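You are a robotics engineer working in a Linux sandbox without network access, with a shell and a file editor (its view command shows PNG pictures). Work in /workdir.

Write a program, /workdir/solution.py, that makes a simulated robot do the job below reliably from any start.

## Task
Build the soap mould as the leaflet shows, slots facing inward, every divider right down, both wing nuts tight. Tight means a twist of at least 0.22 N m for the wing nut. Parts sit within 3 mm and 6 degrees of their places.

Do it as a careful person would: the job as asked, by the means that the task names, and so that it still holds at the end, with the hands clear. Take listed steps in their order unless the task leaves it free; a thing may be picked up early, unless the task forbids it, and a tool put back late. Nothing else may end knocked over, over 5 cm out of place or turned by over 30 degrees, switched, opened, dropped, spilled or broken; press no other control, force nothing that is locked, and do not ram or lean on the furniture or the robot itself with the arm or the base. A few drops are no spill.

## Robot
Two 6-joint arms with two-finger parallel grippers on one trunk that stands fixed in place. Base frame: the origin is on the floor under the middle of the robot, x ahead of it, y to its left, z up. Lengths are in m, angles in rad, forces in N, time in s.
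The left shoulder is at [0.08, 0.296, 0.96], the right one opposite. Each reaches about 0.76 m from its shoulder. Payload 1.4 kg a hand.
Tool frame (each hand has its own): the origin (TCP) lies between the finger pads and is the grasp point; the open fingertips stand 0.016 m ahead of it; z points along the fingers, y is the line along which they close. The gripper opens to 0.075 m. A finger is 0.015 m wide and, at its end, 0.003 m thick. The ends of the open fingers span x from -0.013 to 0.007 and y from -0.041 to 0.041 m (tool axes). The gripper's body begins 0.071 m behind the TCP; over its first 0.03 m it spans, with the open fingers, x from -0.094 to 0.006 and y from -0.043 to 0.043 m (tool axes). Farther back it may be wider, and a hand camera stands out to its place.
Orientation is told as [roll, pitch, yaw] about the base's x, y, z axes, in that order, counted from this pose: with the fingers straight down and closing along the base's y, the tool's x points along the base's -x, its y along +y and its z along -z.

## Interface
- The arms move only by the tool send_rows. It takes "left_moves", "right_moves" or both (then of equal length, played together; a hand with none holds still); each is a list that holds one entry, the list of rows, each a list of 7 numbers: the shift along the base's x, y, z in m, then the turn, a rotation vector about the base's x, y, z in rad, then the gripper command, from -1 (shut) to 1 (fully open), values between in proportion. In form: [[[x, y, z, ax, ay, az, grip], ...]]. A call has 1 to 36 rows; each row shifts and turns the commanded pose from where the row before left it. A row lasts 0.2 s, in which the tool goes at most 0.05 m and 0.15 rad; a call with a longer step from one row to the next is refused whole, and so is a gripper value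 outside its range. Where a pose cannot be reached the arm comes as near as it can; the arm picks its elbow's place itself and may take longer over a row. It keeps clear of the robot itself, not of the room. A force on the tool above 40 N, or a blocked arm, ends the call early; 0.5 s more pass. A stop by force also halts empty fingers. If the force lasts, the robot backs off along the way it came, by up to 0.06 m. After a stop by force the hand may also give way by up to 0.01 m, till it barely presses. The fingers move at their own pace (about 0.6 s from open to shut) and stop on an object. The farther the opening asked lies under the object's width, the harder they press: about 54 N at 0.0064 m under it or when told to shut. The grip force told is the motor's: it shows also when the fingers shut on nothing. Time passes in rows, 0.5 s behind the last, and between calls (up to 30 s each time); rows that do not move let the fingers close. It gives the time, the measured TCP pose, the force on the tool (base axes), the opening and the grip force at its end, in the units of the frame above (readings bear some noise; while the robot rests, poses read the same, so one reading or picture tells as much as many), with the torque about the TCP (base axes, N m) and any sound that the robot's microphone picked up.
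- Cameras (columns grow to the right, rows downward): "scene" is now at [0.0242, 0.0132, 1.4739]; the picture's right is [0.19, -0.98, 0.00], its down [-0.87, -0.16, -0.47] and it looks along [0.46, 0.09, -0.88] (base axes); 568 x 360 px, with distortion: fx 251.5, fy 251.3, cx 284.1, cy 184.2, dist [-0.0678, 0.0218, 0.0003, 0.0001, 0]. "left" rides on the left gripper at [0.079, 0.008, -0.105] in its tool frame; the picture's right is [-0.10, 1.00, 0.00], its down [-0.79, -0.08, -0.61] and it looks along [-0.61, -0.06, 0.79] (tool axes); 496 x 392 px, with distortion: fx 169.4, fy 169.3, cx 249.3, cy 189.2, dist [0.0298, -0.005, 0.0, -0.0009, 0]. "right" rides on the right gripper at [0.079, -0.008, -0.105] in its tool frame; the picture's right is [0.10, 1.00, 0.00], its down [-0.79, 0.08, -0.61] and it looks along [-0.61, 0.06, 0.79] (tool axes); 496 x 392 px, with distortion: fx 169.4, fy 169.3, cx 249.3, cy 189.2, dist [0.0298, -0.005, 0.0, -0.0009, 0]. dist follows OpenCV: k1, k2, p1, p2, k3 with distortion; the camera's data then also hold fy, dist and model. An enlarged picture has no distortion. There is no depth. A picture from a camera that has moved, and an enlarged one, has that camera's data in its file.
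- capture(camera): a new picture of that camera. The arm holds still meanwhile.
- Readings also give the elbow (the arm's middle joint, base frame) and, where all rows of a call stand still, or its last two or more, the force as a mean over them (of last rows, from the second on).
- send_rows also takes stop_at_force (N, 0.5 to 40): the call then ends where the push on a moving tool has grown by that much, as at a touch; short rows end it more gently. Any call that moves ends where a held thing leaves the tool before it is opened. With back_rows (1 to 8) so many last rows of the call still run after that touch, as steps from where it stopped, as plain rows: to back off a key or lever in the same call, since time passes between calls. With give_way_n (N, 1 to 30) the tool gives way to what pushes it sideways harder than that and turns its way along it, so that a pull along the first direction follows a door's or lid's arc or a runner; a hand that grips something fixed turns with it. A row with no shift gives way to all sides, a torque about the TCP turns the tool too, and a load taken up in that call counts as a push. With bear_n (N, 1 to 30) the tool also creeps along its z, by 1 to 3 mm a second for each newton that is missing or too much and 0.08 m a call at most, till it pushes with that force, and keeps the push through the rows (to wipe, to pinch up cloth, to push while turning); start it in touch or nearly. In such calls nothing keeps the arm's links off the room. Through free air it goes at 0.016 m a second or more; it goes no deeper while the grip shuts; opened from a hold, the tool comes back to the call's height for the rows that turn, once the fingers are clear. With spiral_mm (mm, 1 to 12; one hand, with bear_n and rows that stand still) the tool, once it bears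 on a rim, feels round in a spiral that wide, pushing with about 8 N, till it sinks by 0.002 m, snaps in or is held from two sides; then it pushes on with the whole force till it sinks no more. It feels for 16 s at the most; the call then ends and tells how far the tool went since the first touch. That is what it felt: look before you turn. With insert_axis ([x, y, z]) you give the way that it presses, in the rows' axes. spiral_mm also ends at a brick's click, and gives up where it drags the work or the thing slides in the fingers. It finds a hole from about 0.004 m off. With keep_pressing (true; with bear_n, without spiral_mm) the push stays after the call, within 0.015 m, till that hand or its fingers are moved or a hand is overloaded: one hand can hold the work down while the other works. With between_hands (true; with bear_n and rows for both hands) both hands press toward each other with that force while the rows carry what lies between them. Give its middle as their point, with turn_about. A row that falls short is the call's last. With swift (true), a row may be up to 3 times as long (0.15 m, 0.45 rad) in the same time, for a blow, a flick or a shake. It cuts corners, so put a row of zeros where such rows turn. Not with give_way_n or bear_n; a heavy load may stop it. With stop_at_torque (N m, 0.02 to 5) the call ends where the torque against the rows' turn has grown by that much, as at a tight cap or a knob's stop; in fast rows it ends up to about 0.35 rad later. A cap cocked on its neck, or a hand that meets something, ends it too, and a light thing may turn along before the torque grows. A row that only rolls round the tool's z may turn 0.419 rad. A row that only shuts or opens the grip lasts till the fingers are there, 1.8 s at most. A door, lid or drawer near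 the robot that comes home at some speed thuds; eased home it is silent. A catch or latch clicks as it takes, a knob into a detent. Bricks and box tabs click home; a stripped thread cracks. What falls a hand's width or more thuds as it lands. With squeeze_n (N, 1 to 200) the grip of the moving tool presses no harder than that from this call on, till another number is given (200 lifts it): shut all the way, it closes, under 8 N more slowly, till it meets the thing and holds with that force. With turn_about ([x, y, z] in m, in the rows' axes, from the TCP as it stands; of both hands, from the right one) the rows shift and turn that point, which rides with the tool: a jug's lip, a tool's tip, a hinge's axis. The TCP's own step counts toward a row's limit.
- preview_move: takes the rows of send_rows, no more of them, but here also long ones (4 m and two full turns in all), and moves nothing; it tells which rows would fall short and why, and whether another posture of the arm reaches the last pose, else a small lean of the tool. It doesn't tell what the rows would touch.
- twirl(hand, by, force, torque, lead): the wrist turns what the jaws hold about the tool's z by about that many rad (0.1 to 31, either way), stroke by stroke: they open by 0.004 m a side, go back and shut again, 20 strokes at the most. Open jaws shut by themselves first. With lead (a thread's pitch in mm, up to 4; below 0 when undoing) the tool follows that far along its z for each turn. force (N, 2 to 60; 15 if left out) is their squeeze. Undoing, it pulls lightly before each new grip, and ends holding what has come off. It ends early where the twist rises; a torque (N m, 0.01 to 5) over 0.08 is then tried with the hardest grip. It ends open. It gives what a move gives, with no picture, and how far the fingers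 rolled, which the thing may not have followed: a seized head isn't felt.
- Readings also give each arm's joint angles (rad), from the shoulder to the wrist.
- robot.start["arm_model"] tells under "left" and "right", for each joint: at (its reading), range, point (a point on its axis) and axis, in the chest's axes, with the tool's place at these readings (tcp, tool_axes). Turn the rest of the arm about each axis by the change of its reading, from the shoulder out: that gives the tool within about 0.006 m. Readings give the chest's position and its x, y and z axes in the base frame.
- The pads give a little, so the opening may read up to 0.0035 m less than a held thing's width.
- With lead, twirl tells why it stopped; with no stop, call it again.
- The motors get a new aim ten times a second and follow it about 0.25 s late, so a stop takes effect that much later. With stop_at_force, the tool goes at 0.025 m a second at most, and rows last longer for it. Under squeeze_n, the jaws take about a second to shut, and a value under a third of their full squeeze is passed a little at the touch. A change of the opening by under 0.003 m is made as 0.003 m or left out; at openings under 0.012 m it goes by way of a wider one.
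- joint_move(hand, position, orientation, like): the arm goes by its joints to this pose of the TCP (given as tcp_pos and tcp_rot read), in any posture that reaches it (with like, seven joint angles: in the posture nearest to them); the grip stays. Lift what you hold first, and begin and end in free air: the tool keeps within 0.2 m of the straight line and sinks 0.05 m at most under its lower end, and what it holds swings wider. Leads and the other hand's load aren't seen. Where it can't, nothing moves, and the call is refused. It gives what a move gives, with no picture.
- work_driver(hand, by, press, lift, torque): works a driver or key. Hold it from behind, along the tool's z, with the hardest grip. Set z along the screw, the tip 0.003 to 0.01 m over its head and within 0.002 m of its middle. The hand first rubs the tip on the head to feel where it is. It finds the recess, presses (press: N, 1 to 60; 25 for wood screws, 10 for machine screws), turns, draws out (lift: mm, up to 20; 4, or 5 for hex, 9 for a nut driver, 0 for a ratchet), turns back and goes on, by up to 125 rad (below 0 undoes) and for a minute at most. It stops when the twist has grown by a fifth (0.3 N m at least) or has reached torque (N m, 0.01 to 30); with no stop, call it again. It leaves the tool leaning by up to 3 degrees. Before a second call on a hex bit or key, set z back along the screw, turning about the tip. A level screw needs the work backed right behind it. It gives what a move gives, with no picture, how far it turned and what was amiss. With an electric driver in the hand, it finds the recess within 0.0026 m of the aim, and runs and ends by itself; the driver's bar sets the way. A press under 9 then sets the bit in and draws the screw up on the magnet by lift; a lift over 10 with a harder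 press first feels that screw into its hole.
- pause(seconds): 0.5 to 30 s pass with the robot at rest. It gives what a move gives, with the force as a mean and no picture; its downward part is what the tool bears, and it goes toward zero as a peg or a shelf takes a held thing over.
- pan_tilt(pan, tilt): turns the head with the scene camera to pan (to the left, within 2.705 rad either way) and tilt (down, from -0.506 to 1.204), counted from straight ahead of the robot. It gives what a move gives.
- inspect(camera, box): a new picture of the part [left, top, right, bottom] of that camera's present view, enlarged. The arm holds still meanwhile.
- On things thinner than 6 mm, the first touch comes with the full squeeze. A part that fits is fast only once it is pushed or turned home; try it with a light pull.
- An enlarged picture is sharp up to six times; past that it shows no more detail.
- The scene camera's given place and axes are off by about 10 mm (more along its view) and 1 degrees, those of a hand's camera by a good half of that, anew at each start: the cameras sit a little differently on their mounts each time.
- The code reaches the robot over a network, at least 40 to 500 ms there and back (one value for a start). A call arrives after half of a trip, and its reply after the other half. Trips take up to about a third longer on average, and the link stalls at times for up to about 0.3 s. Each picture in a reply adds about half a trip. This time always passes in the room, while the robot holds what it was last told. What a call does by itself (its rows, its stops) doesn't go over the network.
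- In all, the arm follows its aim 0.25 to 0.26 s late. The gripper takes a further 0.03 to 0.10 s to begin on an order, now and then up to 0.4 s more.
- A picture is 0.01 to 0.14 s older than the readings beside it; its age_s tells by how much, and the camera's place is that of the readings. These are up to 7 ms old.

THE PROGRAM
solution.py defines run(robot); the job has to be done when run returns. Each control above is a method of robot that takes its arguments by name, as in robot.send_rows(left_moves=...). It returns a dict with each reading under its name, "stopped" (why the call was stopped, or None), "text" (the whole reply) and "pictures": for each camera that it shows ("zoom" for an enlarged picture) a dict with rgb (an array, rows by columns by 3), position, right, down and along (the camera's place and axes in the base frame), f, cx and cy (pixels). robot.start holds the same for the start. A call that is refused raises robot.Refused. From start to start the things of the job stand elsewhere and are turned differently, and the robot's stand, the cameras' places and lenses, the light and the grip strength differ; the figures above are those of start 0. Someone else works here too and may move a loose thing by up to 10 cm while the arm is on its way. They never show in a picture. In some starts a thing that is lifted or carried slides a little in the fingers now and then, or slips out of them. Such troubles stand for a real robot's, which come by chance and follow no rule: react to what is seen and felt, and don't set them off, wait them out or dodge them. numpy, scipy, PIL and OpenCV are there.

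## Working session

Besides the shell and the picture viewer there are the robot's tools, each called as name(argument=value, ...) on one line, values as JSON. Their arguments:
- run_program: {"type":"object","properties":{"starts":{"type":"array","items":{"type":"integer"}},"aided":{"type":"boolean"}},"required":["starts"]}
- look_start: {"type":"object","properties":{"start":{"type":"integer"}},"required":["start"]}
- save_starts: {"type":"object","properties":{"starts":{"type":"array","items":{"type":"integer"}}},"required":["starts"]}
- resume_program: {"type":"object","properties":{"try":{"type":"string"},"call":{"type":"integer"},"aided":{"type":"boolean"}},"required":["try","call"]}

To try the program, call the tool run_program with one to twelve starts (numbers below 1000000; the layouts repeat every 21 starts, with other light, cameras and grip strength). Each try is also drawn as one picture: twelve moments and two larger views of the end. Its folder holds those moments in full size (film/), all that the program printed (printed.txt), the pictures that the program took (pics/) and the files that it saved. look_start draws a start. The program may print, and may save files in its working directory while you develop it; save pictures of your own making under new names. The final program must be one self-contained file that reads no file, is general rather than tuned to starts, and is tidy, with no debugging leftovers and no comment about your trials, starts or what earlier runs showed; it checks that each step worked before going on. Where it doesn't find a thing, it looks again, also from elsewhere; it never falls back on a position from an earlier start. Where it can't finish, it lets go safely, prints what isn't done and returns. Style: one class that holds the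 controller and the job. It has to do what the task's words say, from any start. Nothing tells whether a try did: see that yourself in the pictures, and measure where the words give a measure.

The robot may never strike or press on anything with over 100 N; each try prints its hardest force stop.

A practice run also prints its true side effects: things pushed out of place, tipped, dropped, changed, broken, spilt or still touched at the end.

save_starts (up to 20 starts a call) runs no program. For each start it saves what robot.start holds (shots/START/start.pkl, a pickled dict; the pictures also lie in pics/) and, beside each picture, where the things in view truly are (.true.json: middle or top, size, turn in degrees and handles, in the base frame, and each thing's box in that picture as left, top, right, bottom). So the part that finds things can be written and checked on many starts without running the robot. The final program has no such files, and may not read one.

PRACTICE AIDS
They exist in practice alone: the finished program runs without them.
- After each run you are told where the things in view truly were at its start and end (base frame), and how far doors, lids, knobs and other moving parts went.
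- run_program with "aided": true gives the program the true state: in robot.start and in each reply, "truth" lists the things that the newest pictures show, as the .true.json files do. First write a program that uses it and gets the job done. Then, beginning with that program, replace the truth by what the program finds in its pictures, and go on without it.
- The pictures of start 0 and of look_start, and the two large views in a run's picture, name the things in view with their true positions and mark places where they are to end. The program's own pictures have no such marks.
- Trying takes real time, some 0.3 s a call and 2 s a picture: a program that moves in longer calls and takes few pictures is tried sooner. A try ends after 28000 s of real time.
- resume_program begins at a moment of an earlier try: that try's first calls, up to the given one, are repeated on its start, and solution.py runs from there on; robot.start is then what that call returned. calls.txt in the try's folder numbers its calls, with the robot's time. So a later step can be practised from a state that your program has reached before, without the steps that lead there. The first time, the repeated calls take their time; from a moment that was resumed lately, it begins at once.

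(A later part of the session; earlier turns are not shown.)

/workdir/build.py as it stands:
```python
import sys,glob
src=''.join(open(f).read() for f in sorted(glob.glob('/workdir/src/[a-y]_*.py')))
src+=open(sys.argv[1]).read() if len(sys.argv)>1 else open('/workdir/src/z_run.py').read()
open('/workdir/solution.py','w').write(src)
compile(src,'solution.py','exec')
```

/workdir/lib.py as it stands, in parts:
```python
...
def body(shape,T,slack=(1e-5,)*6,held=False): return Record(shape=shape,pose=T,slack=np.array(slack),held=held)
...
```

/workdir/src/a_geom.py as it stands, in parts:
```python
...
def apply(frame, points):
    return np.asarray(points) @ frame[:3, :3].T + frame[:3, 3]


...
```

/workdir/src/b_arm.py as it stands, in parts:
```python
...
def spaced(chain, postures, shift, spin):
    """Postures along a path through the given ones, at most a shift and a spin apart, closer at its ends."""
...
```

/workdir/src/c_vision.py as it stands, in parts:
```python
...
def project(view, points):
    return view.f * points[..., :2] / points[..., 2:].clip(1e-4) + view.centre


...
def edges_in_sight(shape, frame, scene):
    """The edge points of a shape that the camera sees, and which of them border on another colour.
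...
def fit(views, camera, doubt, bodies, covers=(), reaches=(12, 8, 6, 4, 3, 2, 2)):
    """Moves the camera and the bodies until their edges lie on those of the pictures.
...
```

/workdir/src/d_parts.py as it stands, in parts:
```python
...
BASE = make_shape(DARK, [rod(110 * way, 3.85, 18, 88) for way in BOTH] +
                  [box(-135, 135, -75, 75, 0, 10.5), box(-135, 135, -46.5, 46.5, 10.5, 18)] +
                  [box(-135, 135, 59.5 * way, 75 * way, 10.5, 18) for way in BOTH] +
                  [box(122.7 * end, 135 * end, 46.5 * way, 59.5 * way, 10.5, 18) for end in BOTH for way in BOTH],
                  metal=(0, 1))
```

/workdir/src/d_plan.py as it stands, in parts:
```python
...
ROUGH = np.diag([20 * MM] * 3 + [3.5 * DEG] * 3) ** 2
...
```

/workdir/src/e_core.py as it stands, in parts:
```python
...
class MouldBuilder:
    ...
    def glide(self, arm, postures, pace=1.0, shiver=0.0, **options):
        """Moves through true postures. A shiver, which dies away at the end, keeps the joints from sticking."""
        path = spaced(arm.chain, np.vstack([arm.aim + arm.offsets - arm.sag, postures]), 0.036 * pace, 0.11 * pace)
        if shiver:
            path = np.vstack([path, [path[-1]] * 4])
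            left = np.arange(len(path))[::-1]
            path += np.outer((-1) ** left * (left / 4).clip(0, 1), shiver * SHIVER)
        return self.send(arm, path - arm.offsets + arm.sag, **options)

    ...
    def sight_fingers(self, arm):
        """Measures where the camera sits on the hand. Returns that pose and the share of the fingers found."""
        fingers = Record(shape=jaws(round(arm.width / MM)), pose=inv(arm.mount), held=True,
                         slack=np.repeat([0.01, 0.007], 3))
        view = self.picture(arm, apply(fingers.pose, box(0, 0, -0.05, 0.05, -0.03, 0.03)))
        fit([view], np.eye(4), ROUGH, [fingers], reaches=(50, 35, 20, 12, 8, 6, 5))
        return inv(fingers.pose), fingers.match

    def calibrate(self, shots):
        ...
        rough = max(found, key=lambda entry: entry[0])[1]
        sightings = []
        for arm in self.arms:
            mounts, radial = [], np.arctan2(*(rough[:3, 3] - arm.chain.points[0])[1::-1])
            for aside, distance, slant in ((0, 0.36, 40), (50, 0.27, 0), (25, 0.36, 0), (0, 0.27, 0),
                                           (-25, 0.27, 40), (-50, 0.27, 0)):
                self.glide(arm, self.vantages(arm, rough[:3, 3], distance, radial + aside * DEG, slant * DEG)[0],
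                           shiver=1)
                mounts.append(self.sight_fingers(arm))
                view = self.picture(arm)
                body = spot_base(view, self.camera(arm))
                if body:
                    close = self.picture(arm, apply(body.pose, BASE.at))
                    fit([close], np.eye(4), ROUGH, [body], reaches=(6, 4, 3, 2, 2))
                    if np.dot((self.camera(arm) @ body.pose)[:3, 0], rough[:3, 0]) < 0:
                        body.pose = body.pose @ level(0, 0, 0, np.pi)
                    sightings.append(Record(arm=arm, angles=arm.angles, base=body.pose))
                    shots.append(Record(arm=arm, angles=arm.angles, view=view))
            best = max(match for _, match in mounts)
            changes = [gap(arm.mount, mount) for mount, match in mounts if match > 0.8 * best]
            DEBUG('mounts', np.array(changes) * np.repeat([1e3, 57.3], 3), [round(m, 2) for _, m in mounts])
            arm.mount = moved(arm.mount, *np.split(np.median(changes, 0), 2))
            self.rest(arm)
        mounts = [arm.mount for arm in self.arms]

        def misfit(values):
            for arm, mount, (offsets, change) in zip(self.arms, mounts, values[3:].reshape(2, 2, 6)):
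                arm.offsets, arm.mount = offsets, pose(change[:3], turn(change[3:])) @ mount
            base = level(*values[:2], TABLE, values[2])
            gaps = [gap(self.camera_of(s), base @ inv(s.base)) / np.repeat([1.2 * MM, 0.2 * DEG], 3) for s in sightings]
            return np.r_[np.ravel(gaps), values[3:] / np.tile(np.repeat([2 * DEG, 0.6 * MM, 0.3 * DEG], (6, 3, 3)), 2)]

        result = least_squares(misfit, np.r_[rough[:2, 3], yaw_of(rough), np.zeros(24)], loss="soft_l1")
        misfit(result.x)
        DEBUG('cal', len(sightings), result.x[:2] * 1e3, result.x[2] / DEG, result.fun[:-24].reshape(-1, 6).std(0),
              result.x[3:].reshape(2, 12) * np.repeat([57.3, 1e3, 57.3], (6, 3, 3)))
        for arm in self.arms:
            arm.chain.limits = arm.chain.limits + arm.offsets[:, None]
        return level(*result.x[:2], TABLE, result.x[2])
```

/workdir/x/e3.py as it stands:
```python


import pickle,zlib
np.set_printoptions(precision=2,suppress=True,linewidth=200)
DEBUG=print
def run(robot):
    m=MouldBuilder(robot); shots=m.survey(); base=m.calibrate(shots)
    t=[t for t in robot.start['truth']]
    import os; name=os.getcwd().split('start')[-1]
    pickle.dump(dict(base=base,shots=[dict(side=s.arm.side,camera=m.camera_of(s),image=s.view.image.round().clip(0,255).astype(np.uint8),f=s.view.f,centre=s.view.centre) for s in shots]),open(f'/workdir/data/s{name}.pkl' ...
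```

run_program(starts=[0,10], aided=true)

```text
start 0: the program crashed; ended at 40 s after 31 calls; force stops 0; side effects: none; picture: runs/011_start0/film.png
truly, at the start (base frame, m): mould base middle [0.509, 0.13, 0.784], turned -90.0 degrees; long mould side middle [0.327, 0.382, 0.764], turned 92.0 degrees; short mould end middle [0.462, 0.316, 0.76], turned -31.0 degrees; clamp bar middle [0.351, 0.126, 0.748], turned 139.0 degrees; long mould side middle [0.65, 0.533, 0.764], turned 178.0 degrees; short mould end middle [0.625, 0.277, 0.76], turned -76.0 degrees; clamp bar middle [0.539, 0.411, 0.748], turned 6.0 degrees; long divider middle [0.584, -0.161, 0.764], turned -58.0 degrees; cross divider middle [0.498, -0.215, 0.773], turned -58.0 degrees; cross divider middle [0.526, -0.197, 0.773], turned -58.0 degrees; cross divider middle [0.555, -0.179, 0.773], turned -58.0 degrees; wing nut middle [0.384, 0.007, 0.747], turned 160.0 degrees; wing nut middle [0.429, -0.157, 0.747], turned -32.0 degrees; divider block middle [0.541, -0.188, 0.747], turned -58.0 degrees
truly, at the end (base frame, m): mould base middle [0.509, 0.13, 0.784], turned -90.0 degrees; long mould side middle [0.327, 0.382, 0.764], turned 92.0 degrees; short mould end middle [0.462, 0.316, 0.76], turned -31.0 degrees; clamp bar middle [0.351, 0.126, 0.748], turned 139.0 degrees; long mould side middle [0.65, 0.533, 0.764], turned 178.0 degrees; short mould end middle [0.625, 0.277, 0.76], turned -76.0 degrees; clamp bar middle [0.539, 0.411, 0.748], turned 6.0 degrees; long divider middle [0.584, -0.161, 0.764], turned -58.0 degrees; cross divider middle [0.498, -0.215, 0.773], turned -58.0 degrees; cross divider middle [0.526, -0.197, 0.773], turned -58.0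 degrees; cross divider middle [0.555, -0.179, 0.773], turned -58.0 degrees; wing nut middle [0.384, 0.007, 0.747], turned 160.0 degrees; wing nut middle [0.429, -0.157, 0.747], turned -32.0 degrees; divider block middle [0.541, -0.188, 0.747], turned -58.0 degrees; leaflet middle [0.794, 0.028, 0.873], turned -100.0 degrees
Traceback (most recent call last):
  File "solution.py", line 683, in run
    m=MouldBuilder(robot); shots=m.survey(); base=m.calibrate(shots)
                                                  ~~~~~~~~~~~^^^^^^^
  File "solution.py", line 644, in calibrate
    self.glide(arm, self.vantages(arm, rough[:3, 3], distance, radial + aside * DEG, slant * DEG)[0],
    ~~~~~~~~~~^^^^^^^^^^^^^^^^^^^^^^^^^^^^^^^^^^^^^^^^^^^^^^^^^^^^^^^^^^^^^^^^^^^^^^^^^^^^^^^^^^^^^^^
  File "solution.py", line 550, in glide
    return self.send(arm, path - arm.offsets + arm.sag, **options)
           ~~~~~~~~~^^^^^^^^^^^^^^^^^^^^^^^^^^^^^^^^^^^^^^^^^^^^^^
  File "solution.py", line 536, in send
    self.note(self.robot.send_rows(**{arm.side + "_moves": [rows.tolist()]}, **options))
              ~~~~~~~~~~~~~~~~~~~~^^^^^^^^^^^^^^^^^^^^^^^^^^^^^^^^^^^^^^^^^^^^^^^^^^^^^
Refused: row 3 steps farther than a row can; nothing moved

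start 10: the program crashed; ended at 32 s after 27 calls; force stops 0; side effects: none; picture: runs/011_start10/film.png
truly, at the start (base frame, m): mould base middle [0.465, -0.114, 0.784], turned -92.0 degrees; long mould side middle [0.467, 0.287, 0.764], turned -94.0 degrees; short mould end middle [0.691, 0.075, 0.76], turned -113.0 degrees; clamp bar middle [0.421, 0.14, 0.748], turned -175.0 degrees; long mould side middle [0.532, 0.237, 0.764], turned 95.0 degrees; short mould end middle [0.405, 0.301, 0.76], turned 65.0 degrees; clamp bar middle [0.685, 0.204, 0.748], turned 48.0 degrees; long divider middle [0.685, -0.37, 0.764], turned -96.0 degrees; cross divider middle [0.584, -0.359, 0.773], turned -96.0 degrees; cross divider middle [0.618, -0.363, 0.773], turned -96.0 degrees; cross divider middle [0.652, -0.366, 0.773], turned -96.0 degrees; wing nut middle [0.5, -0.374, 0.747], turned -165.0 degrees; wing nut middle [0.514, -0.502, 0.747], turned 151.0 degrees
truly, at the end (base frame, m): mould base middle [0.465, -0.114, 0.784], turned -92.0 degrees; long mould side middle [0.467, 0.287, 0.764], turned -94.0 degrees; short mould end middle [0.691, 0.075, 0.76], turned -113.0 degrees; clamp bar middle [0.421, 0.14, 0.748], turned -175.0 degrees; long mould side middle [0.532, 0.237, 0.764], turned 95.0 degrees; short mould end middle [0.405, 0.301, 0.76], turned 65.0 degrees; clamp bar middle [0.685, 0.204, 0.748], turned 48.0 degrees; long divider middle [0.685, -0.37, 0.764], turned -96.0 degrees; cross divider middle [0.584, -0.359, 0.773], turned -96.0 degrees; cross divider middle [0.618, -0.363, 0.773], turned -96.0 degrees; cross divider middle [0.652, -0.366, 0.773], turned -96.0 degrees; wing nut middle [0.5, -0.374, 0.747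], turned -165.0 degrees; wing nut middle [0.514, -0.502, 0.747], turned 151.0 degrees
Traceback (most recent call last):
  File "solution.py", line 683, in run
    m=MouldBuilder(robot); shots=m.survey(); base=m.calibrate(shots)
                                                  ~~~~~~~~~~~^^^^^^^
  File "solution.py", line 644, in calibrate
    self.glide(arm, self.vantages(arm, rough[:3, 3], distance, radial + aside * DEG, slant * DEG)[0],
    ~~~~~~~~~~^^^^^^^^^^^^^^^^^^^^^^^^^^^^^^^^^^^^^^^^^^^^^^^^^^^^^^^^^^^^^^^^^^^^^^^^^^^^^^^^^^^^^^^
  File "solution.py", line 550, in glide
    return self.send(arm, path - arm.offsets + arm.sag, **options)
           ~~~~~~~~~^^^^^^^^^^^^^^^^^^^^^^^^^^^^^^^^^^^^^^^^^^^^^^
  File "solution.py", line 536, in send
    self.note(self.robot.send_rows(**{arm.side + "_moves": [rows.tolist()]}, **options))
              ~~~~~~~~~~~~~~~~~~~~^^^^^^^^^^^^^^^^^^^^^^^^^^^^^^^^^^^^^^^^^^^^^^^^^^^^^
Refused: row 3 steps farther than a row can; nothing moved
```

```bash
cd /workdir && python3 - <<'E'
s=open('src/e_core.py').read()
s=s.replace('''        path = spaced(arm.chain, np.vstack([arm.aim + arm.offsets - arm.sag, postures]), 0.036 * pace, 0.11 * pace)
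''','''        pace = min(pace, 0.6) if shiver else pace
        path = spaced(arm.chain, np.vstack([arm.aim + arm.offsets - arm.sag, postures]), 0.04 * pace, 0.12 * pace)
''')
open('src/e_core.py','w').write(s)
E
python3 build.py x/e3.py
```

```text
(no output)
```

run_program(starts=[0,10], aided=true)

```text
start 0: the program ran to its end; ended at 96 s after 75 calls; force stops 0; side effects: none; picture: runs/012_start0/film.png
truly, at the start (base frame, m): mould base middle [0.509, 0.13, 0.784], turned -90.0 degrees; long mould side middle [0.327, 0.382, 0.764], turned 92.0 degrees; short mould end middle [0.462, 0.316, 0.76], turned -31.0 degrees; clamp bar middle [0.351, 0.126, 0.748], turned 139.0 degrees; long mould side middle [0.65, 0.533, 0.764], turned 178.0 degrees; short mould end middle [0.625, 0.277, 0.76], turned -76.0 degrees; clamp bar middle [0.539, 0.411, 0.748], turned 6.0 degrees; long divider middle [0.584, -0.161, 0.764], turned -58.0 degrees; cross divider middle [0.498, -0.215, 0.773], turned -58.0 degrees; cross divider middle [0.526, -0.197, 0.773], turned -58.0 degrees; cross divider middle [0.555, -0.179, 0.773], turned -58.0 degrees; wing nut middle [0.384, 0.007, 0.747], turned 160.0 degrees; wing nut middle [0.429, -0.157, 0.747], turned -32.0 degrees; divider block middle [0.541, -0.188, 0.747], turned -58.0 degrees
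truly, at the end (base frame, m): mould base middle [0.509, 0.13, 0.784], turned -90.0 degrees; long mould side middle [0.327, 0.382, 0.764], turned 92.0 degrees; short mould end middle [0.462, 0.316, 0.76], turned -31.0 degrees; clamp bar middle [0.351, 0.126, 0.748], turned 139.0 degrees; long mould side middle [0.65, 0.533, 0.764], turned 178.0 degrees; short mould end middle [0.625, 0.277, 0.76], turned -76.0 degrees; clamp bar middle [0.539, 0.411, 0.748], turned 6.0 degrees; long divider middle [0.584, -0.161, 0.764], turned -58.0 degrees; cross divider middle [0.498, -0.215, 0.773], turned -58.0 degrees; cross divider middle [0.526, -0.197, 0.773], turned -58.0 degrees; cross divider middle [0.555, -0.179, 0.773], turned -58.0 degrees; wing nut middle [0.384, 0.007, 0.747], turned 160.0 degrees; wing nut middle [0.429, -0.157, 0.747], turned -32.0 degrees; divider block middle [0.541, -0.188, 0.747], turned -58.0 degrees
mounts [[-4.8   2.86  1.39 -0.21  0.09  0.11]
 [-4.8   2.87  1.24 -0.22  0.1   0.1 ]
 [-4.81  2.84  1.28 -0.24  0.1   0.11]
 [-4.73  2.89  1.19 -0.25  0.04  0.16]
 [-4.8   2.83  1.34 -0.24  0.08  0.11]
 [-4.81  2.83  1.24 -0.25  0.09  0.11]] [np.float64(0.95), np.float64(0.96), np.float64(0.97), np.float64(0.95), np.float64(0.93), np.float64(0.96)]
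mounts [[-7.07 -6.64  8.82 -0.1   0.03  0.15]
 [-7.07 -6.69  8.78 -0.11  0.03  0.16]
 [-7.06 -6.63  8.83 -0.08  0.02  0.15]
 [-7.06 -6.68  8.78 -0.07  0.02  0.12]
 [-7.1  -6.65  8.89 -0.1   0.03  0.15]
 [-7.11 -6.65  8.87 -0.1   0.04  0.15]] [np.float64(0.97), np.float64(0.92), np.float64(1.0), np.float64(0.89), np.float64(0.99), np.float64(0.98)]
cal 11 [508.82 123.34] 89.87992629227362 [1.38 4.47 1.67 2.03 2.81 1.57] [[-1.44  0.43 -0.36 -0.63  1.73 -0.29 -0.01 -0.02 -0.03 -0.49 -0.21 -0.  ]
 [ 0.46  0.23  0.54  0.16 -3.2  -3.51  0.03  0.13 -0.   -0.09  0.08 -0.07]]

start 10: the program ran to its end; ended at 85 s after 76 calls; force stops 0; side effects: none; picture: runs/012_start10/film.png
truly, at the start (base frame, m): mould base middle [0.465, -0.114, 0.784], turned -92.0 degrees; long mould side middle [0.467, 0.287, 0.764], turned -94.0 degrees; short mould end middle [0.691, 0.075, 0.76], turned -113.0 degrees; clamp bar middle [0.421, 0.14, 0.748], turned -175.0 degrees; long mould side middle [0.532, 0.237, 0.764], turned 95.0 degrees; short mould end middle [0.405, 0.301, 0.76], turned 65.0 degrees; clamp bar middle [0.685, 0.204, 0.748], turned 48.0 degrees; long divider middle [0.685, -0.37, 0.764], turned -96.0 degrees; cross divider middle [0.584, -0.359, 0.773], turned -96.0 degrees; cross divider middle [0.618, -0.363, 0.773], turned -96.0 degrees; cross divider middle [0.652, -0.366, 0.773], turned -96.0 degrees; wing nut middle [0.5, -0.374, 0.747], turned -165.0 degrees; wing nut middle [0.514, -0.502, 0.747], turned 151.0 degrees
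truly, at the end (base frame, m): mould base middle [0.465, -0.114, 0.784], turned -92.0 degrees; long mould side middle [0.467, 0.287, 0.764], turned -94.0 degrees; short mould end middle [0.691, 0.075, 0.76], turned -113.0 degrees; clamp bar middle [0.421, 0.14, 0.748], turned -175.0 degrees; long mould side middle [0.532, 0.237, 0.764], turned 95.0 degrees; short mould end middle [0.405, 0.301, 0.76], turned 65.0 degrees; clamp bar middle [0.685, 0.204, 0.748], turned 48.0 degrees; long divider middle [0.685, -0.37, 0.764], turned -96.0 degrees; cross divider middle [0.584, -0.359, 0.773], turned -96.0 degrees; cross divider middle [0.618, -0.363, 0.773], turned -96.0 degrees; cross divider middle [0.652, -0.366, 0.773], turned -96.0 degrees; wing nut middle [0.5, -0.374, 0.747], turned -165.0 degrees; wing nut middle [0.514, -0.502, 0.747], turned 151.0 degrees
mounts [[ 0.07  0.81 -3.98  0.02  0.27 -0.07]
 [ 0.07  0.82 -3.94  0.03  0.27 -0.08]
 [ 0.08  0.84 -4.    0.04  0.26 -0.07]
 [ 0.07  0.81 -3.96  0.02  0.27 -0.07]
 [ 0.12  0.83 -4.04  0.01  0.26 -0.06]] [np.float64(0.94), np.float64(0.93), np.float64(0.93), np.float64(0.95), np.float64(0.9), np.float64(0.73)]
mounts [[-5.94  2.45 -3.37 -0.13  0.05  0.08]
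 [-5.96  2.4  -3.46 -0.11  0.05  0.07]
 [-5.92  2.43 -3.39 -0.14  0.04  0.08]
 [-5.92  2.47 -3.42 -0.11  0.04  0.06]
 [-6.    2.46 -3.43 -0.11  0.06  0.07]
 [-5.96  2.45 -3.36 -0.12  0.03  0.08]] [np.float64(0.91), np.float64(0.89), np.float64(0.9), np.float64(0.91), np.float64(0.9), np.float64(0.91)]
cal 12 [ 468.16 -116.44] 87.19200153221304 [0.71 0.57 0.81 0.3  0.95 0.68] [[-0.16  0.6  -0.12 -0.53  0.88 -1.65  0.08  0.15 -0.04  0.07  0.45 -0.06]
 [-0.51  0.32  0.14 -0.75  0.3  -1.43 -0.32 -0.29 -0.09 -0.34 -0.25  0.02]]
```

```bash
cd /workdir && python3 - <<'E'
s=open('src/e_core.py').read()
s=s.replace("            DEBUG('mounts', np.array(changes) * np.repeat([1e3, 57.3], 3), [round(m, 2) for _, m in mounts])\n","")
s=s.replace("sightings.append(Record(arm=arm, angles=arm.angles, base=body.pose))","sightings.append(Record(arm=arm, angles=arm.angles, base=body.pose))\n                    SHOW(close, [(BASE, body.pose)], f'{body.match:.2f}')")
s=s.replace("result.fun[:-24].reshape(-1, 6).std(0),","result.fun[:-24].reshape(-1, 6),")
open('src/e_core.py','w').write(s)
E
cat > x/dbg.py <<'E'


import pickle,os,sys
np.set_printoptions(precision=2,suppress=True,linewidth=200)
DEBUG=print
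_n=[0]
def _draw(v,scene,covers=(),sc=1,text=None):
    img=v.image.clip(0,255).astype(np.uint8)
    for S,T in scene:
        k,_,o=edges_in_sight(S,T,list(scene)+list(covers)); X=apply(T,S.at[k]); uv=project(v,X)
        for p,oo,z in zip(uv,o,X[:,2]):
            if abs(p).max()<5000 and z>0.01: cv2.circle(img,tuple(int(round(x*8)) for x in p),5,(255,0,0) if oo else (0,80,255),-1,cv2.LINE_AA,3)
    if text: cv2.putText(img,text,(3,14),0,0.5,(255,255,0),1,cv2.LINE_AA)
    return img
def SHOW(v,scene,text='',covers=()):
    os.makedirs('dbg',exist_ok=True); _n[0]+=1
    cv2.imwrite('dbg/%03d.jpg'%_n[0],_draw(v,scene,covers,text='%d %s'%(_n[0],text))[...,::-1],[cv2.IMWRITE_JPEG_QUALITY,92]); return _n[0]
E
python3 - <<'E'
s=open('/workdir/build.py').read()
s=s.replace("src+=open(sys.argv[1]).read() if","src+=open('/workdir/x/dbg.py').read()+open(sys.argv[1]).read() if")
open('/workdir/build.py','w').write(s)
E
python3 build.py x/e3.py; cat mont.py
```

```text
import sys
from PIL import Image, ImageDraw
def mont(files,out,cols=3,scale=1.0):
    ims=[Image.open(f).convert('RGB') for f in files]
    ims=[i.resize((int(i.width*scale),int(i.height*scale)),Image.LANCZOS) for i in ims]
    w=max(i.width for i in ims);h=max(i.height for i in ims)
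    W=Image.new('RGB',(w*cols,h*((len(ims)+cols-1)//cols)))
    for k,i in enumerate(ims):
        ImageDraw.Draw(i).text((2,2),files[k].split('/')[-1],fill=(255,255,0))
        W.paste(i,((k%cols)*w,(k//cols)*h))
    W.save(out)
if __name__=='__main__':
    mont(sys.argv[4:],sys.argv[1],int(sys.argv[2]),float(sys.argv[3]))
```

run_program(starts=[0], aided=true)

```text
start 0: the program ran to its end; ended at 96 s after 75 calls; force stops 0; side effects: none; picture: runs/013_start0/film.png
truly, at the start (base frame, m): mould base middle [0.509, 0.13, 0.784], turned -90.0 degrees; long mould side middle [0.327, 0.382, 0.764], turned 92.0 degrees; short mould end middle [0.462, 0.316, 0.76], turned -31.0 degrees; clamp bar middle [0.351, 0.126, 0.748], turned 139.0 degrees; long mould side middle [0.65, 0.533, 0.764], turned 178.0 degrees; short mould end middle [0.625, 0.277, 0.76], turned -76.0 degrees; clamp bar middle [0.539, 0.411, 0.748], turned 6.0 degrees; long divider middle [0.584, -0.161, 0.764], turned -58.0 degrees; cross divider middle [0.498, -0.215, 0.773], turned -58.0 degrees; cross divider middle [0.526, -0.197, 0.773], turned -58.0 degrees; cross divider middle [0.555, -0.179, 0.773], turned -58.0 degrees; wing nut middle [0.384, 0.007, 0.747], turned 160.0 degrees; wing nut middle [0.429, -0.157, 0.747], turned -32.0 degrees; divider block middle [0.541, -0.188, 0.747], turned -58.0 degrees
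truly, at the end (base frame, m): mould base middle [0.509, 0.13, 0.784], turned -90.0 degrees; long mould side middle [0.327, 0.382, 0.764], turned 92.0 degrees; short mould end middle [0.462, 0.316, 0.76], turned -31.0 degrees; clamp bar middle [0.351, 0.126, 0.748], turned 139.0 degrees; long mould side middle [0.65, 0.533, 0.764], turned 178.0 degrees; short mould end middle [0.625, 0.277, 0.76], turned -76.0 degrees; clamp bar middle [0.539, 0.411, 0.748], turned 6.0 degrees; long divider middle [0.584, -0.161, 0.764], turned -58.0 degrees; cross divider middle [0.498, -0.215, 0.773], turned -58.0 degrees; cross divider middle [0.526, -0.197, 0.773], turned -58.0 degrees; cross divider middle [0.555, -0.179, 0.773], turned -58.0 degrees; wing nut middle [0.384, 0.007, 0.747], turned 160.0 degrees; wing nut middle [0.429, -0.157, 0.747], turned -32.0 degrees; divider block middle [0.541, -0.188, 0.747], turned -58.0 degrees
cal 11 [508.51 123.37] 89.68693093849735 [[-1.32 -0.7  -0.47  1.29 -0.27 -0.21]
 [ 0.47  1.06 -0.22 -0.54  0.39 -0.08]
 [-0.34 -0.05 -0.2   0.25 -0.01 -0.1 ]
 [-0.27 -3.74  0.48  3.25 -0.97  1.17]
 [ 5.03 14.21  6.28 -4.57 10.79 -3.84]
 [-0.06 -0.05 -0.94 -0.4  -0.68  0.49]
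 [-0.42  1.5   2.01 -0.61  0.37  0.06]
 [ 0.02 -1.78 -0.69 -0.07  0.08 -0.57]
 [-0.76  0.77  0.61  0.2  -0.26  0.52]
 [ 0.36 -0.1  -0.2   0.42 -0.39  0.62]
 [ 0.89 -0.68 -0.69  0.2   0.01  0.13]] [[-1.39  0.37 -0.27 -0.62  1.73 -0.14  0.01 -0.   -0.04 -0.49 -0.26 -0.  ]
 [ 0.39  0.44  0.3   0.44 -3.15 -3.27 -0.09  0.3   0.03 -0.13 -0.03 -0.09]]
```

```bash
cd /workdir && python3 mont.py v/m.png 4 0.7 runs/013_start0/dbg/*.jpg
```

```text
(no output)
```

View /workdir/v/m.png

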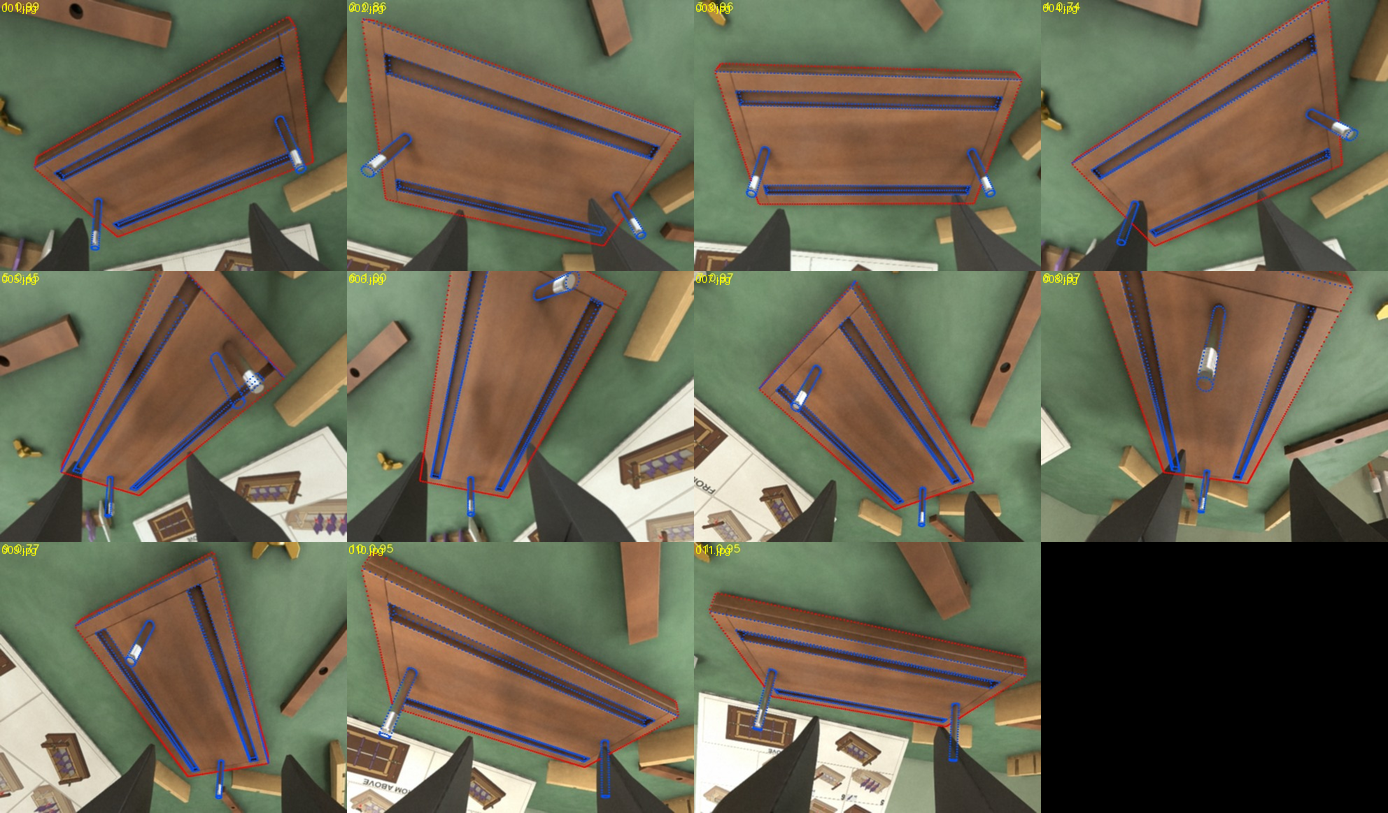

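```bash
cd /workdir && python3 - <<'E'
s=open('src/e_core.py').read()
s=s.replace("result.fun[:-24].reshape(-1, 6),","result.fun[:-24].reshape(-1, 6).std(0),")
s=s.replace('''                    fit([close], np.eye(4), ROUGH, [body], reaches=(6, 4, 3, 2, 2))
''','''                    fit([close], np.eye(4), ROUGH, [body], reaches=(24, 16, 10, 6, 4, 3, 2, 2))
                    SHOW(close, [(BASE, body.pose)], f'{body.match:.2f}')
                if body and body.match > 0.75:
''').replace('''base=body.pose))
                    SHOW(close, [(BASE, body.pose)], f'{body.match:.2f}')
                    shots.append''','''base=body.pose))
                shots.append''')
s=s.replace("mounts.append(self.sight_fingers(arm))","if sum(match > 0.85 for _, match in mounts) < 2:\n                    mounts.append(self.sight_fingers(arm))")
open('src/e_core.py','w').write(s)
E
python3 build.py x/e3.py
```

```text
(no output)
```

run_program(starts=[0,1,9,13,16,17], aided=true)

```text
start 0: the program ran to its end; ended at 94 s after 66 calls; force stops 0; side effects: none; picture: runs/014_start0/film.png
truly, at the start (base frame, m): mould base middle [0.509, 0.13, 0.784], turned -90.0 degrees; long mould side middle [0.327, 0.382, 0.764], turned 92.0 degrees; short mould end middle [0.462, 0.316, 0.76], turned -31.0 degrees; clamp bar middle [0.351, 0.126, 0.748], turned 139.0 degrees; long mould side middle [0.65, 0.533, 0.764], turned 178.0 degrees; short mould end middle [0.625, 0.277, 0.76], turned -76.0 degrees; clamp bar middle [0.539, 0.411, 0.748], turned 6.0 degrees; long divider middle [0.584, -0.161, 0.764], turned -58.0 degrees; cross divider middle [0.498, -0.215, 0.773], turned -58.0 degrees; cross divider middle [0.526, -0.197, 0.773], turned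 -58.0 degrees; cross divider middle [0.555, -0.179, 0.773], turned -58.0 degrees; wing nut middle [0.384, 0.007, 0.747], turned 160.0 degrees; wing nut middle [0.429, -0.157, 0.747], turned -32.0 degrees; divider block middle [0.541, -0.188, 0.747], turned -58.0 degrees
truly, at the end (base frame, m): mould base middle [0.509, 0.13, 0.784], turned -90.0 degrees; long mould side middle [0.327, 0.382, 0.764], turned 92.0 degrees; short mould end middle [0.462, 0.316, 0.76], turned -31.0 degrees; clamp bar middle [0.351, 0.126, 0.748], turned 139.0 degrees; long mould side middle [0.65, 0.533, 0.764], turned 178.0 degrees; short mould end middle [0.625, 0.277, 0.76], turned -76.0 degrees; clamp bar middle [0.539, 0.411, 0.748], turned 6.0 degrees; long divider middle [0.584, -0.161, 0.764], turned -58.0 degrees; cross divider middle [0.498, -0.215, 0.773], turned -58.0 degrees; cross divider middle [0.526, -0.197, 0.773], turned -58.0 degrees; cross divider middle [0.555, -0.179, 0.773], turned -58.0 degrees; wing nut middle [0.384, 0.007, 0.747], turned 160.0 degrees; wing nut middle [0.429, -0.157, 0.747], turned -32.0 degrees; divider block middle [0.541, -0.188, 0.747], turned -58.0 degrees
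cal 9 [511.57 118.72] 88.14049100926425 [1.22 0.84 2.91 1.26 2.75 1.04] [[-1.77  0.56 -0.52 -1.09  1.8   1.17 -0.12  0.12  0.04 -0.24  0.06 -0.  ]
 [ 0.08  0.62 -0.19  0.87 -3.38 -2.15 -0.4   0.32  0.1   0.21  0.05 -0.09]]

start 1: the program ran to its end; ended at 118 s after 67 calls; force stops 0; side effects: none; picture: runs/014_start1/film.png
truly, at the start (base frame, m): mould base middle [0.51, -0.091, 0.784], turned -113.0 degrees; long mould side middle [0.313, 0.275, 0.764], turned -84.0 degrees; short mould end middle [0.439, 0.193, 0.76], turned 66.0 degrees; clamp bar middle [0.296, -0.113, 0.748], turned 33.0 degrees; long mould side middle [0.37, 0.213, 0.764], turned 84.0 degrees; short mould end middle [0.457, 0.092, 0.76], turned 173.0 degrees; clamp bar middle [0.496, 0.324, 0.748], turned -39.0 degrees; long divider middle [0.396, -0.409, 0.764], turned -120.0 degrees; cross divider middle [0.308, -0.357, 0.773], turned -120.0 degrees; cross divider middle [0.337, -0.374, 0.773], turned -120.0 degrees; cross divider middle [0.367, -0.391, 0.773], turned -120.0 degrees; wing nut middle [0.297, -0.27, 0.747], turned 98.0 degrees; wing nut middle [0.297, -0.505, 0.747], turned -168.0 degrees; divider block middle [0.352, -0.383, 0.747], turned -120.0 degrees
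truly, at the end (base frame, m): mould base middle [0.51, -0.091, 0.784], turned -113.0 degrees; long mould side middle [0.313, 0.275, 0.764], turned -84.0 degrees; short mould end middle [0.439, 0.193, 0.76], turned 66.0 degrees; clamp bar middle [0.296, -0.113, 0.748], turned 33.0 degrees; long mould side middle [0.37, 0.213, 0.764], turned 84.0 degrees; short mould end middle [0.457, 0.092, 0.76], turned 173.0 degrees; long divider middle [0.396, -0.409, 0.764], turned -120.0 degrees; cross divider middle [0.308, -0.357, 0.773], turned -120.0 degrees; cross divider middle [0.337, -0.374, 0.773], turned -120.0 degrees; cross divider middle [0.367, -0.391, 0.773], turned -120.0 degrees; wing nut middle [0.297, -0.27, 0.747], turned 98.0 degrees; wing nut middle [0.297, -0.505, 0.747], turned -168.0 degrees; divider block middle [0.352, -0.383, 0.747], turned -120.0 degrees
cal 11 [ 507.21 -114.52] 63.842336878171224 [2.   1.7  1.31 0.32 0.82 0.41] [[-3.3   0.18  0.   -3.66  1.71  1.8  -0.12 -0.23 -0.06  0.32  0.06  0.07]
 [-3.17  1.25 -0.29  4.53 -0.11 -0.   -0.37 -0.16  0.16  0.17 -0.    0.03]]

start 9: the program ran to its end; ended at 108 s after 65 calls; force stops 0; side effects: none; picture: runs/014_start9/film.png
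truly, at the start (base frame, m): mould base middle [0.546, 0.106, 0.784], turned 84.0 degrees; long mould side middle [0.388, 0.424, 0.764], turned -106.0 degrees; short mould end middle [0.645, 0.436, 0.76], turned 95.0 degrees; clamp bar middle [0.372, 0.122, 0.748], turned 31.0 degrees; long mould side middle [0.458, 0.392, 0.764], turned 93.0 degrees; short mould end middle [0.721, 0.38, 0.76], turned 93.0 degrees; clamp bar middle [0.519, 0.417, 0.748], turned 7.0 degrees; long divider middle [0.612, -0.168, 0.764], turned -72.0 degrees; cross divider middle [0.515, -0.199, 0.773], turned -72.0 degrees; cross divider middle [0.547, -0.189, 0.773], turned -72.0 degrees; cross divider middle [0.58, -0.178, 0.773], turned -72.0 degrees; wing nut middle [0.425, -0.152, 0.747], turned 78.0 degrees; wing nut middle [0.41, -0.294, 0.747], turned -153.0 degrees; divider block middle [0.564, -0.184, 0.747], turned -72.0 degrees
truly, at the end (base frame, m): mould base middle [0.546, 0.106, 0.784], turned 84.0 degrees; long mould side middle [0.388, 0.424, 0.764], turned -106.0 degrees; short mould end middle [0.645, 0.436, 0.76], turned 95.0 degrees; clamp bar middle [0.372, 0.122, 0.748], turned 31.0 degrees; long mould side middle [0.458, 0.392, 0.764], turned 93.0 degrees; short mould end middle [0.721, 0.38, 0.76], turned 93.0 degrees; clamp bar middle [0.519, 0.417, 0.748], turned 7.0 degrees; long divider middle [0.612, -0.168, 0.764], turned -72.0 degrees; cross divider middle [0.515, -0.199, 0.773], turned -72.0 degrees; cross divider middle [0.547, -0.189, 0.773], turned -72.0 degrees; cross divider middle [0.58, -0.178, 0.773], turned -72.0 degrees; wing nut middle [0.425, -0.152, 0.747], turned 78.0 degrees; wing nut middle [0.41, -0.294, 0.747], turned -153.0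 degrees
cal 7 [538.51 104.58] 83.97087423583353 [0.4  0.6  2.03 0.46 0.6  0.83] [[-0.22  1.49 -1.18  2.86  1.25  2.46  0.04 -0.54 -0.   -0.37 -0.37  0.12]
 [-0.24  0.75  0.29  4.16  0.24 -1.1  -0.03  0.1  -0.1   0.22  0.24 -0.04]]

start 13: the program ran to its end; ended at 84 s after 70 calls; force stops 0; side effects: none; picture: runs/014_start13/film.png
truly, at the start (base frame, m): mould base middle [0.496, 0.146, 0.784], turned 9.0 degrees; long mould side middle [0.426, 0.417, 0.764], turned 99.0 degrees; short mould end middle [0.63, 0.326, 0.76], turned -73.0 degrees; clamp bar middle [0.627, 0.01, 0.748], turned -95.0 degrees; long mould side middle [0.507, 0.504, 0.764], turned 87.0 degrees; short mould end middle [0.686, 0.53, 0.76], turned -101.0 degrees; clamp bar middle [0.572, 0.456, 0.748], turned -178.0 degrees; long divider middle [0.563, -0.115, 0.764], turned -64.0 degrees; cross divider middle [0.472, -0.159, 0.773], turned -64.0 degrees; cross divider middle [0.502, -0.144, 0.773], turned -64.0 degrees; cross divider middle [0.533, -0.13, 0.773], turned -64.0 degrees; wing nut middle [0.363, -0.077, 0.747], turned 27.0 degrees; wing nut middle [0.373, -0.214, 0.747], turned 77.0 degrees; divider block middle [0.518, -0.137, 0.747], turned -64.0 degrees
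truly, at the end (base frame, m): mould base middle [0.496, 0.146, 0.784], turned 9.0 degrees; long mould side middle [0.426, 0.417, 0.764], turned 99.0 degrees; short mould end middle [0.63, 0.326, 0.76], turned -73.0 degrees; clamp bar middle [0.627, 0.01, 0.748], turned -95.0 degrees; long mould side middle [0.507, 0.504, 0.764], turned 87.0 degrees; short mould end middle [0.686, 0.53, 0.76], turned -101.0 degrees; clamp bar middle [0.572, 0.456, 0.748], turned -178.0 degrees; long divider middle [0.563, -0.115, 0.764], turned -64.0 degrees; cross divider middle [0.472, -0.159, 0.773], turned -64.0 degrees; cross divider middle [0.502, -0.144, 0.773], turned -64.0 degrees; cross divider middle [0.533, -0.13, 0.773], turned -64.0 degrees; wing nut middle [0.363, -0.077, 0.747], turned 27.0 degrees; wing nut middle [0.373, -0.214, 0.747], turned 77.0 degrees
cal 10 [511.89 148.16] 8.901740986858202 [1.   0.69 0.51 0.48 0.46 0.55] [[-0.19  0.2  -0.18 -3.44  1.86 -0.52 -0.23 -0.23 -0.21  0.15 -0.12  0.03]
 [-0.79  0.6  -0.48 -3.54  1.65 -0.87 -0.11  0.07  0.08  0.29 -0.13 -0.03]]

start 16: the program ran to its end; ended at 98 s after 68 calls; force stops 0; side effects: none; picture: runs/014_start16/film.png
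truly, at the start (base frame, m): mould base middle [0.61, 0.02, 0.784], turned -90.0 degrees; long mould side middle [0.45, 0.303, 0.764], turned 68.0 degrees; short mould end middle [0.706, 0.387, 0.76], turned 99.0 degrees; clamp bar middle [0.467, 0.076, 0.748], turned -160.0 degrees; long mould side middle [0.555, 0.378, 0.764], turned 82.0 degrees; short mould end middle [0.723, 0.175, 0.76], turned 102.0 degrees; clamp bar middle [0.646, 0.31, 0.748], turned -174.0 degrees; long divider middle [0.552, -0.234, 0.764], turned -61.0 degrees; cross divider middle [0.463, -0.283, 0.773], turned -61.0 degrees; cross divider middle [0.493, -0.267, 0.773], turned -61.0 degrees; cross divider middle [0.522, -0.25, 0.773], turned -61.0 degrees; wing nut middle [0.435, -0.101, 0.747], turned 163.0 degrees; wing nut middle [0.387, -0.283, 0.747], turned -32.0 degrees; divider block middle [0.508, -0.259, 0.747], turned -61.0 degrees
truly, at the end (base frame, m): mould base middle [0.61, 0.02, 0.784], turned -90.0 degrees; long mould side middle [0.45, 0.303, 0.764], turned 68.0 degrees; short mould end middle [0.706, 0.387, 0.76], turned 99.0 degrees; clamp bar middle [0.467, 0.076, 0.748], turned -160.0 degrees; long mould side middle [0.555, 0.378, 0.764], turned 82.0 degrees; short mould end middle [0.723, 0.175, 0.76], turned 102.0 degrees; clamp bar middle [0.646, 0.31, 0.748], turned -174.0 degrees; long divider middle [0.552, -0.234, 0.764], turned -61.0 degrees; cross divider middle [0.463, -0.283, 0.773], turned -61.0 degrees; cross divider middle [0.493, -0.267, 0.773], turned -61.0 degrees; cross divider middle [0.522, -0.25, 0.773], turned -61.0 degrees; wing nut middle [0.435, -0.101, 0.747], turned 163.0 degrees; wing nut middle [0.387, -0.283, 0.747], turned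 -32.0 degrees; divider block middle [0.508, -0.259, 0.747], turned -61.0 degrees
cal 12 [612.74  30.38] 91.09661032494765 [1.48 0.41 1.05 0.83 0.98 0.71] [[ 1.39  0.37  0.46  0.67 -0.03 -0.6  -0.17 -0.13  0.18 -0.16 -0.03  0.01]
 [ 1.04  0.3   0.13 -2.09 -0.44 -0.7  -0.14  0.1   0.1  -0.11 -0.04 -0.03]]

start 17: the program ran to its end; ended at 98 s after 68 calls; force stops 0; side effects: none; picture: runs/014_start17/film.png
truly, at the start (base frame, m): mould base middle [0.536, -0.064, 0.784], turned -95.0 degrees; long mould side middle [0.319, 0.219, 0.764], turned 104.0 degrees; short mould end middle [0.481, 0.375, 0.76], turned 79.0 degrees; clamp bar middle [0.338, -0.104, 0.748], turned 13.0 degrees; long mould side middle [0.413, 0.275, 0.764], turned 85.0 degrees; short mould end middle [0.55, 0.124, 0.76], turned 30.0 degrees; clamp bar middle [0.707, 0.195, 0.748], turned 165.0 degrees; long divider middle [0.614, -0.374, 0.764], turned -117.0 degrees; cross divider middle [0.524, -0.327, 0.773], turned -117.0 degrees; cross divider middle [0.554, -0.343, 0.773], turned -117.0 degrees; cross divider middle [0.584, -0.358, 0.773], turned -117.0 degrees; wing nut middle [0.383, -0.23, 0.747], turned 127.0 degrees; wing nut middle [0.341, -0.329, 0.747], turned 82.0 degrees; divider block middle [0.569, -0.35, 0.747], turned -117.0 degrees
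truly, at the end (base frame, m): mould base middle [0.536, -0.064, 0.784], turned -95.0 degrees; long mould side middle [0.319, 0.219, 0.764], turned 104.0 degrees; short mould end middle [0.481, 0.375, 0.76], turned 79.0 degrees; clamp bar middle [0.338, -0.104, 0.748], turned 13.0 degrees; long mould side middle [0.413, 0.275, 0.764], turned 85.0 degrees; short mould end middle [0.55, 0.124, 0.76], turned 30.0 degrees; clamp bar middle [0.707, 0.195, 0.748], turned 165.0 degrees; long divider middle [0.614, -0.374, 0.764], turned -117.0 degrees; cross divider middle [0.524, -0.327, 0.773], turned -117.0 degrees; cross divider middle [0.554, -0.343, 0.773], turned -117.0 degrees; cross divider middle [0.584, -0.358, 0.773], turned -117.0 degrees; wing nut middle [0.383, -0.23, 0.747], turned 127.0 degrees; wing nut middle [0.341, -0.329, 0.747], turned 82.0 degrees; divider block middle [0.569, -0.35, 0.747], turned -117.0 degrees
cal 12 [538.32 -67.8 ] 84.25618126168288 [0.74 1.34 0.76 0.7  0.72 0.53] [[ 0.83  0.95 -0.6   0.5  -1.25 -4.68  0.29  0.32 -0.17  0.17 -0.07 -0.1 ]
 [-1.35  0.34  0.39  0.14  1.63  3.51 -0.15 -0.23  0.02 -0.39  0.01  0.08]]
```

```bash
cd /workdir && python3 mont.py v/m.png 6 0.55 runs/014_start0/dbg/*.jpg runs/014_start1/dbg/*.jpg runs/014_start9/dbg/*.jpg
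```

```text
(no output)
```

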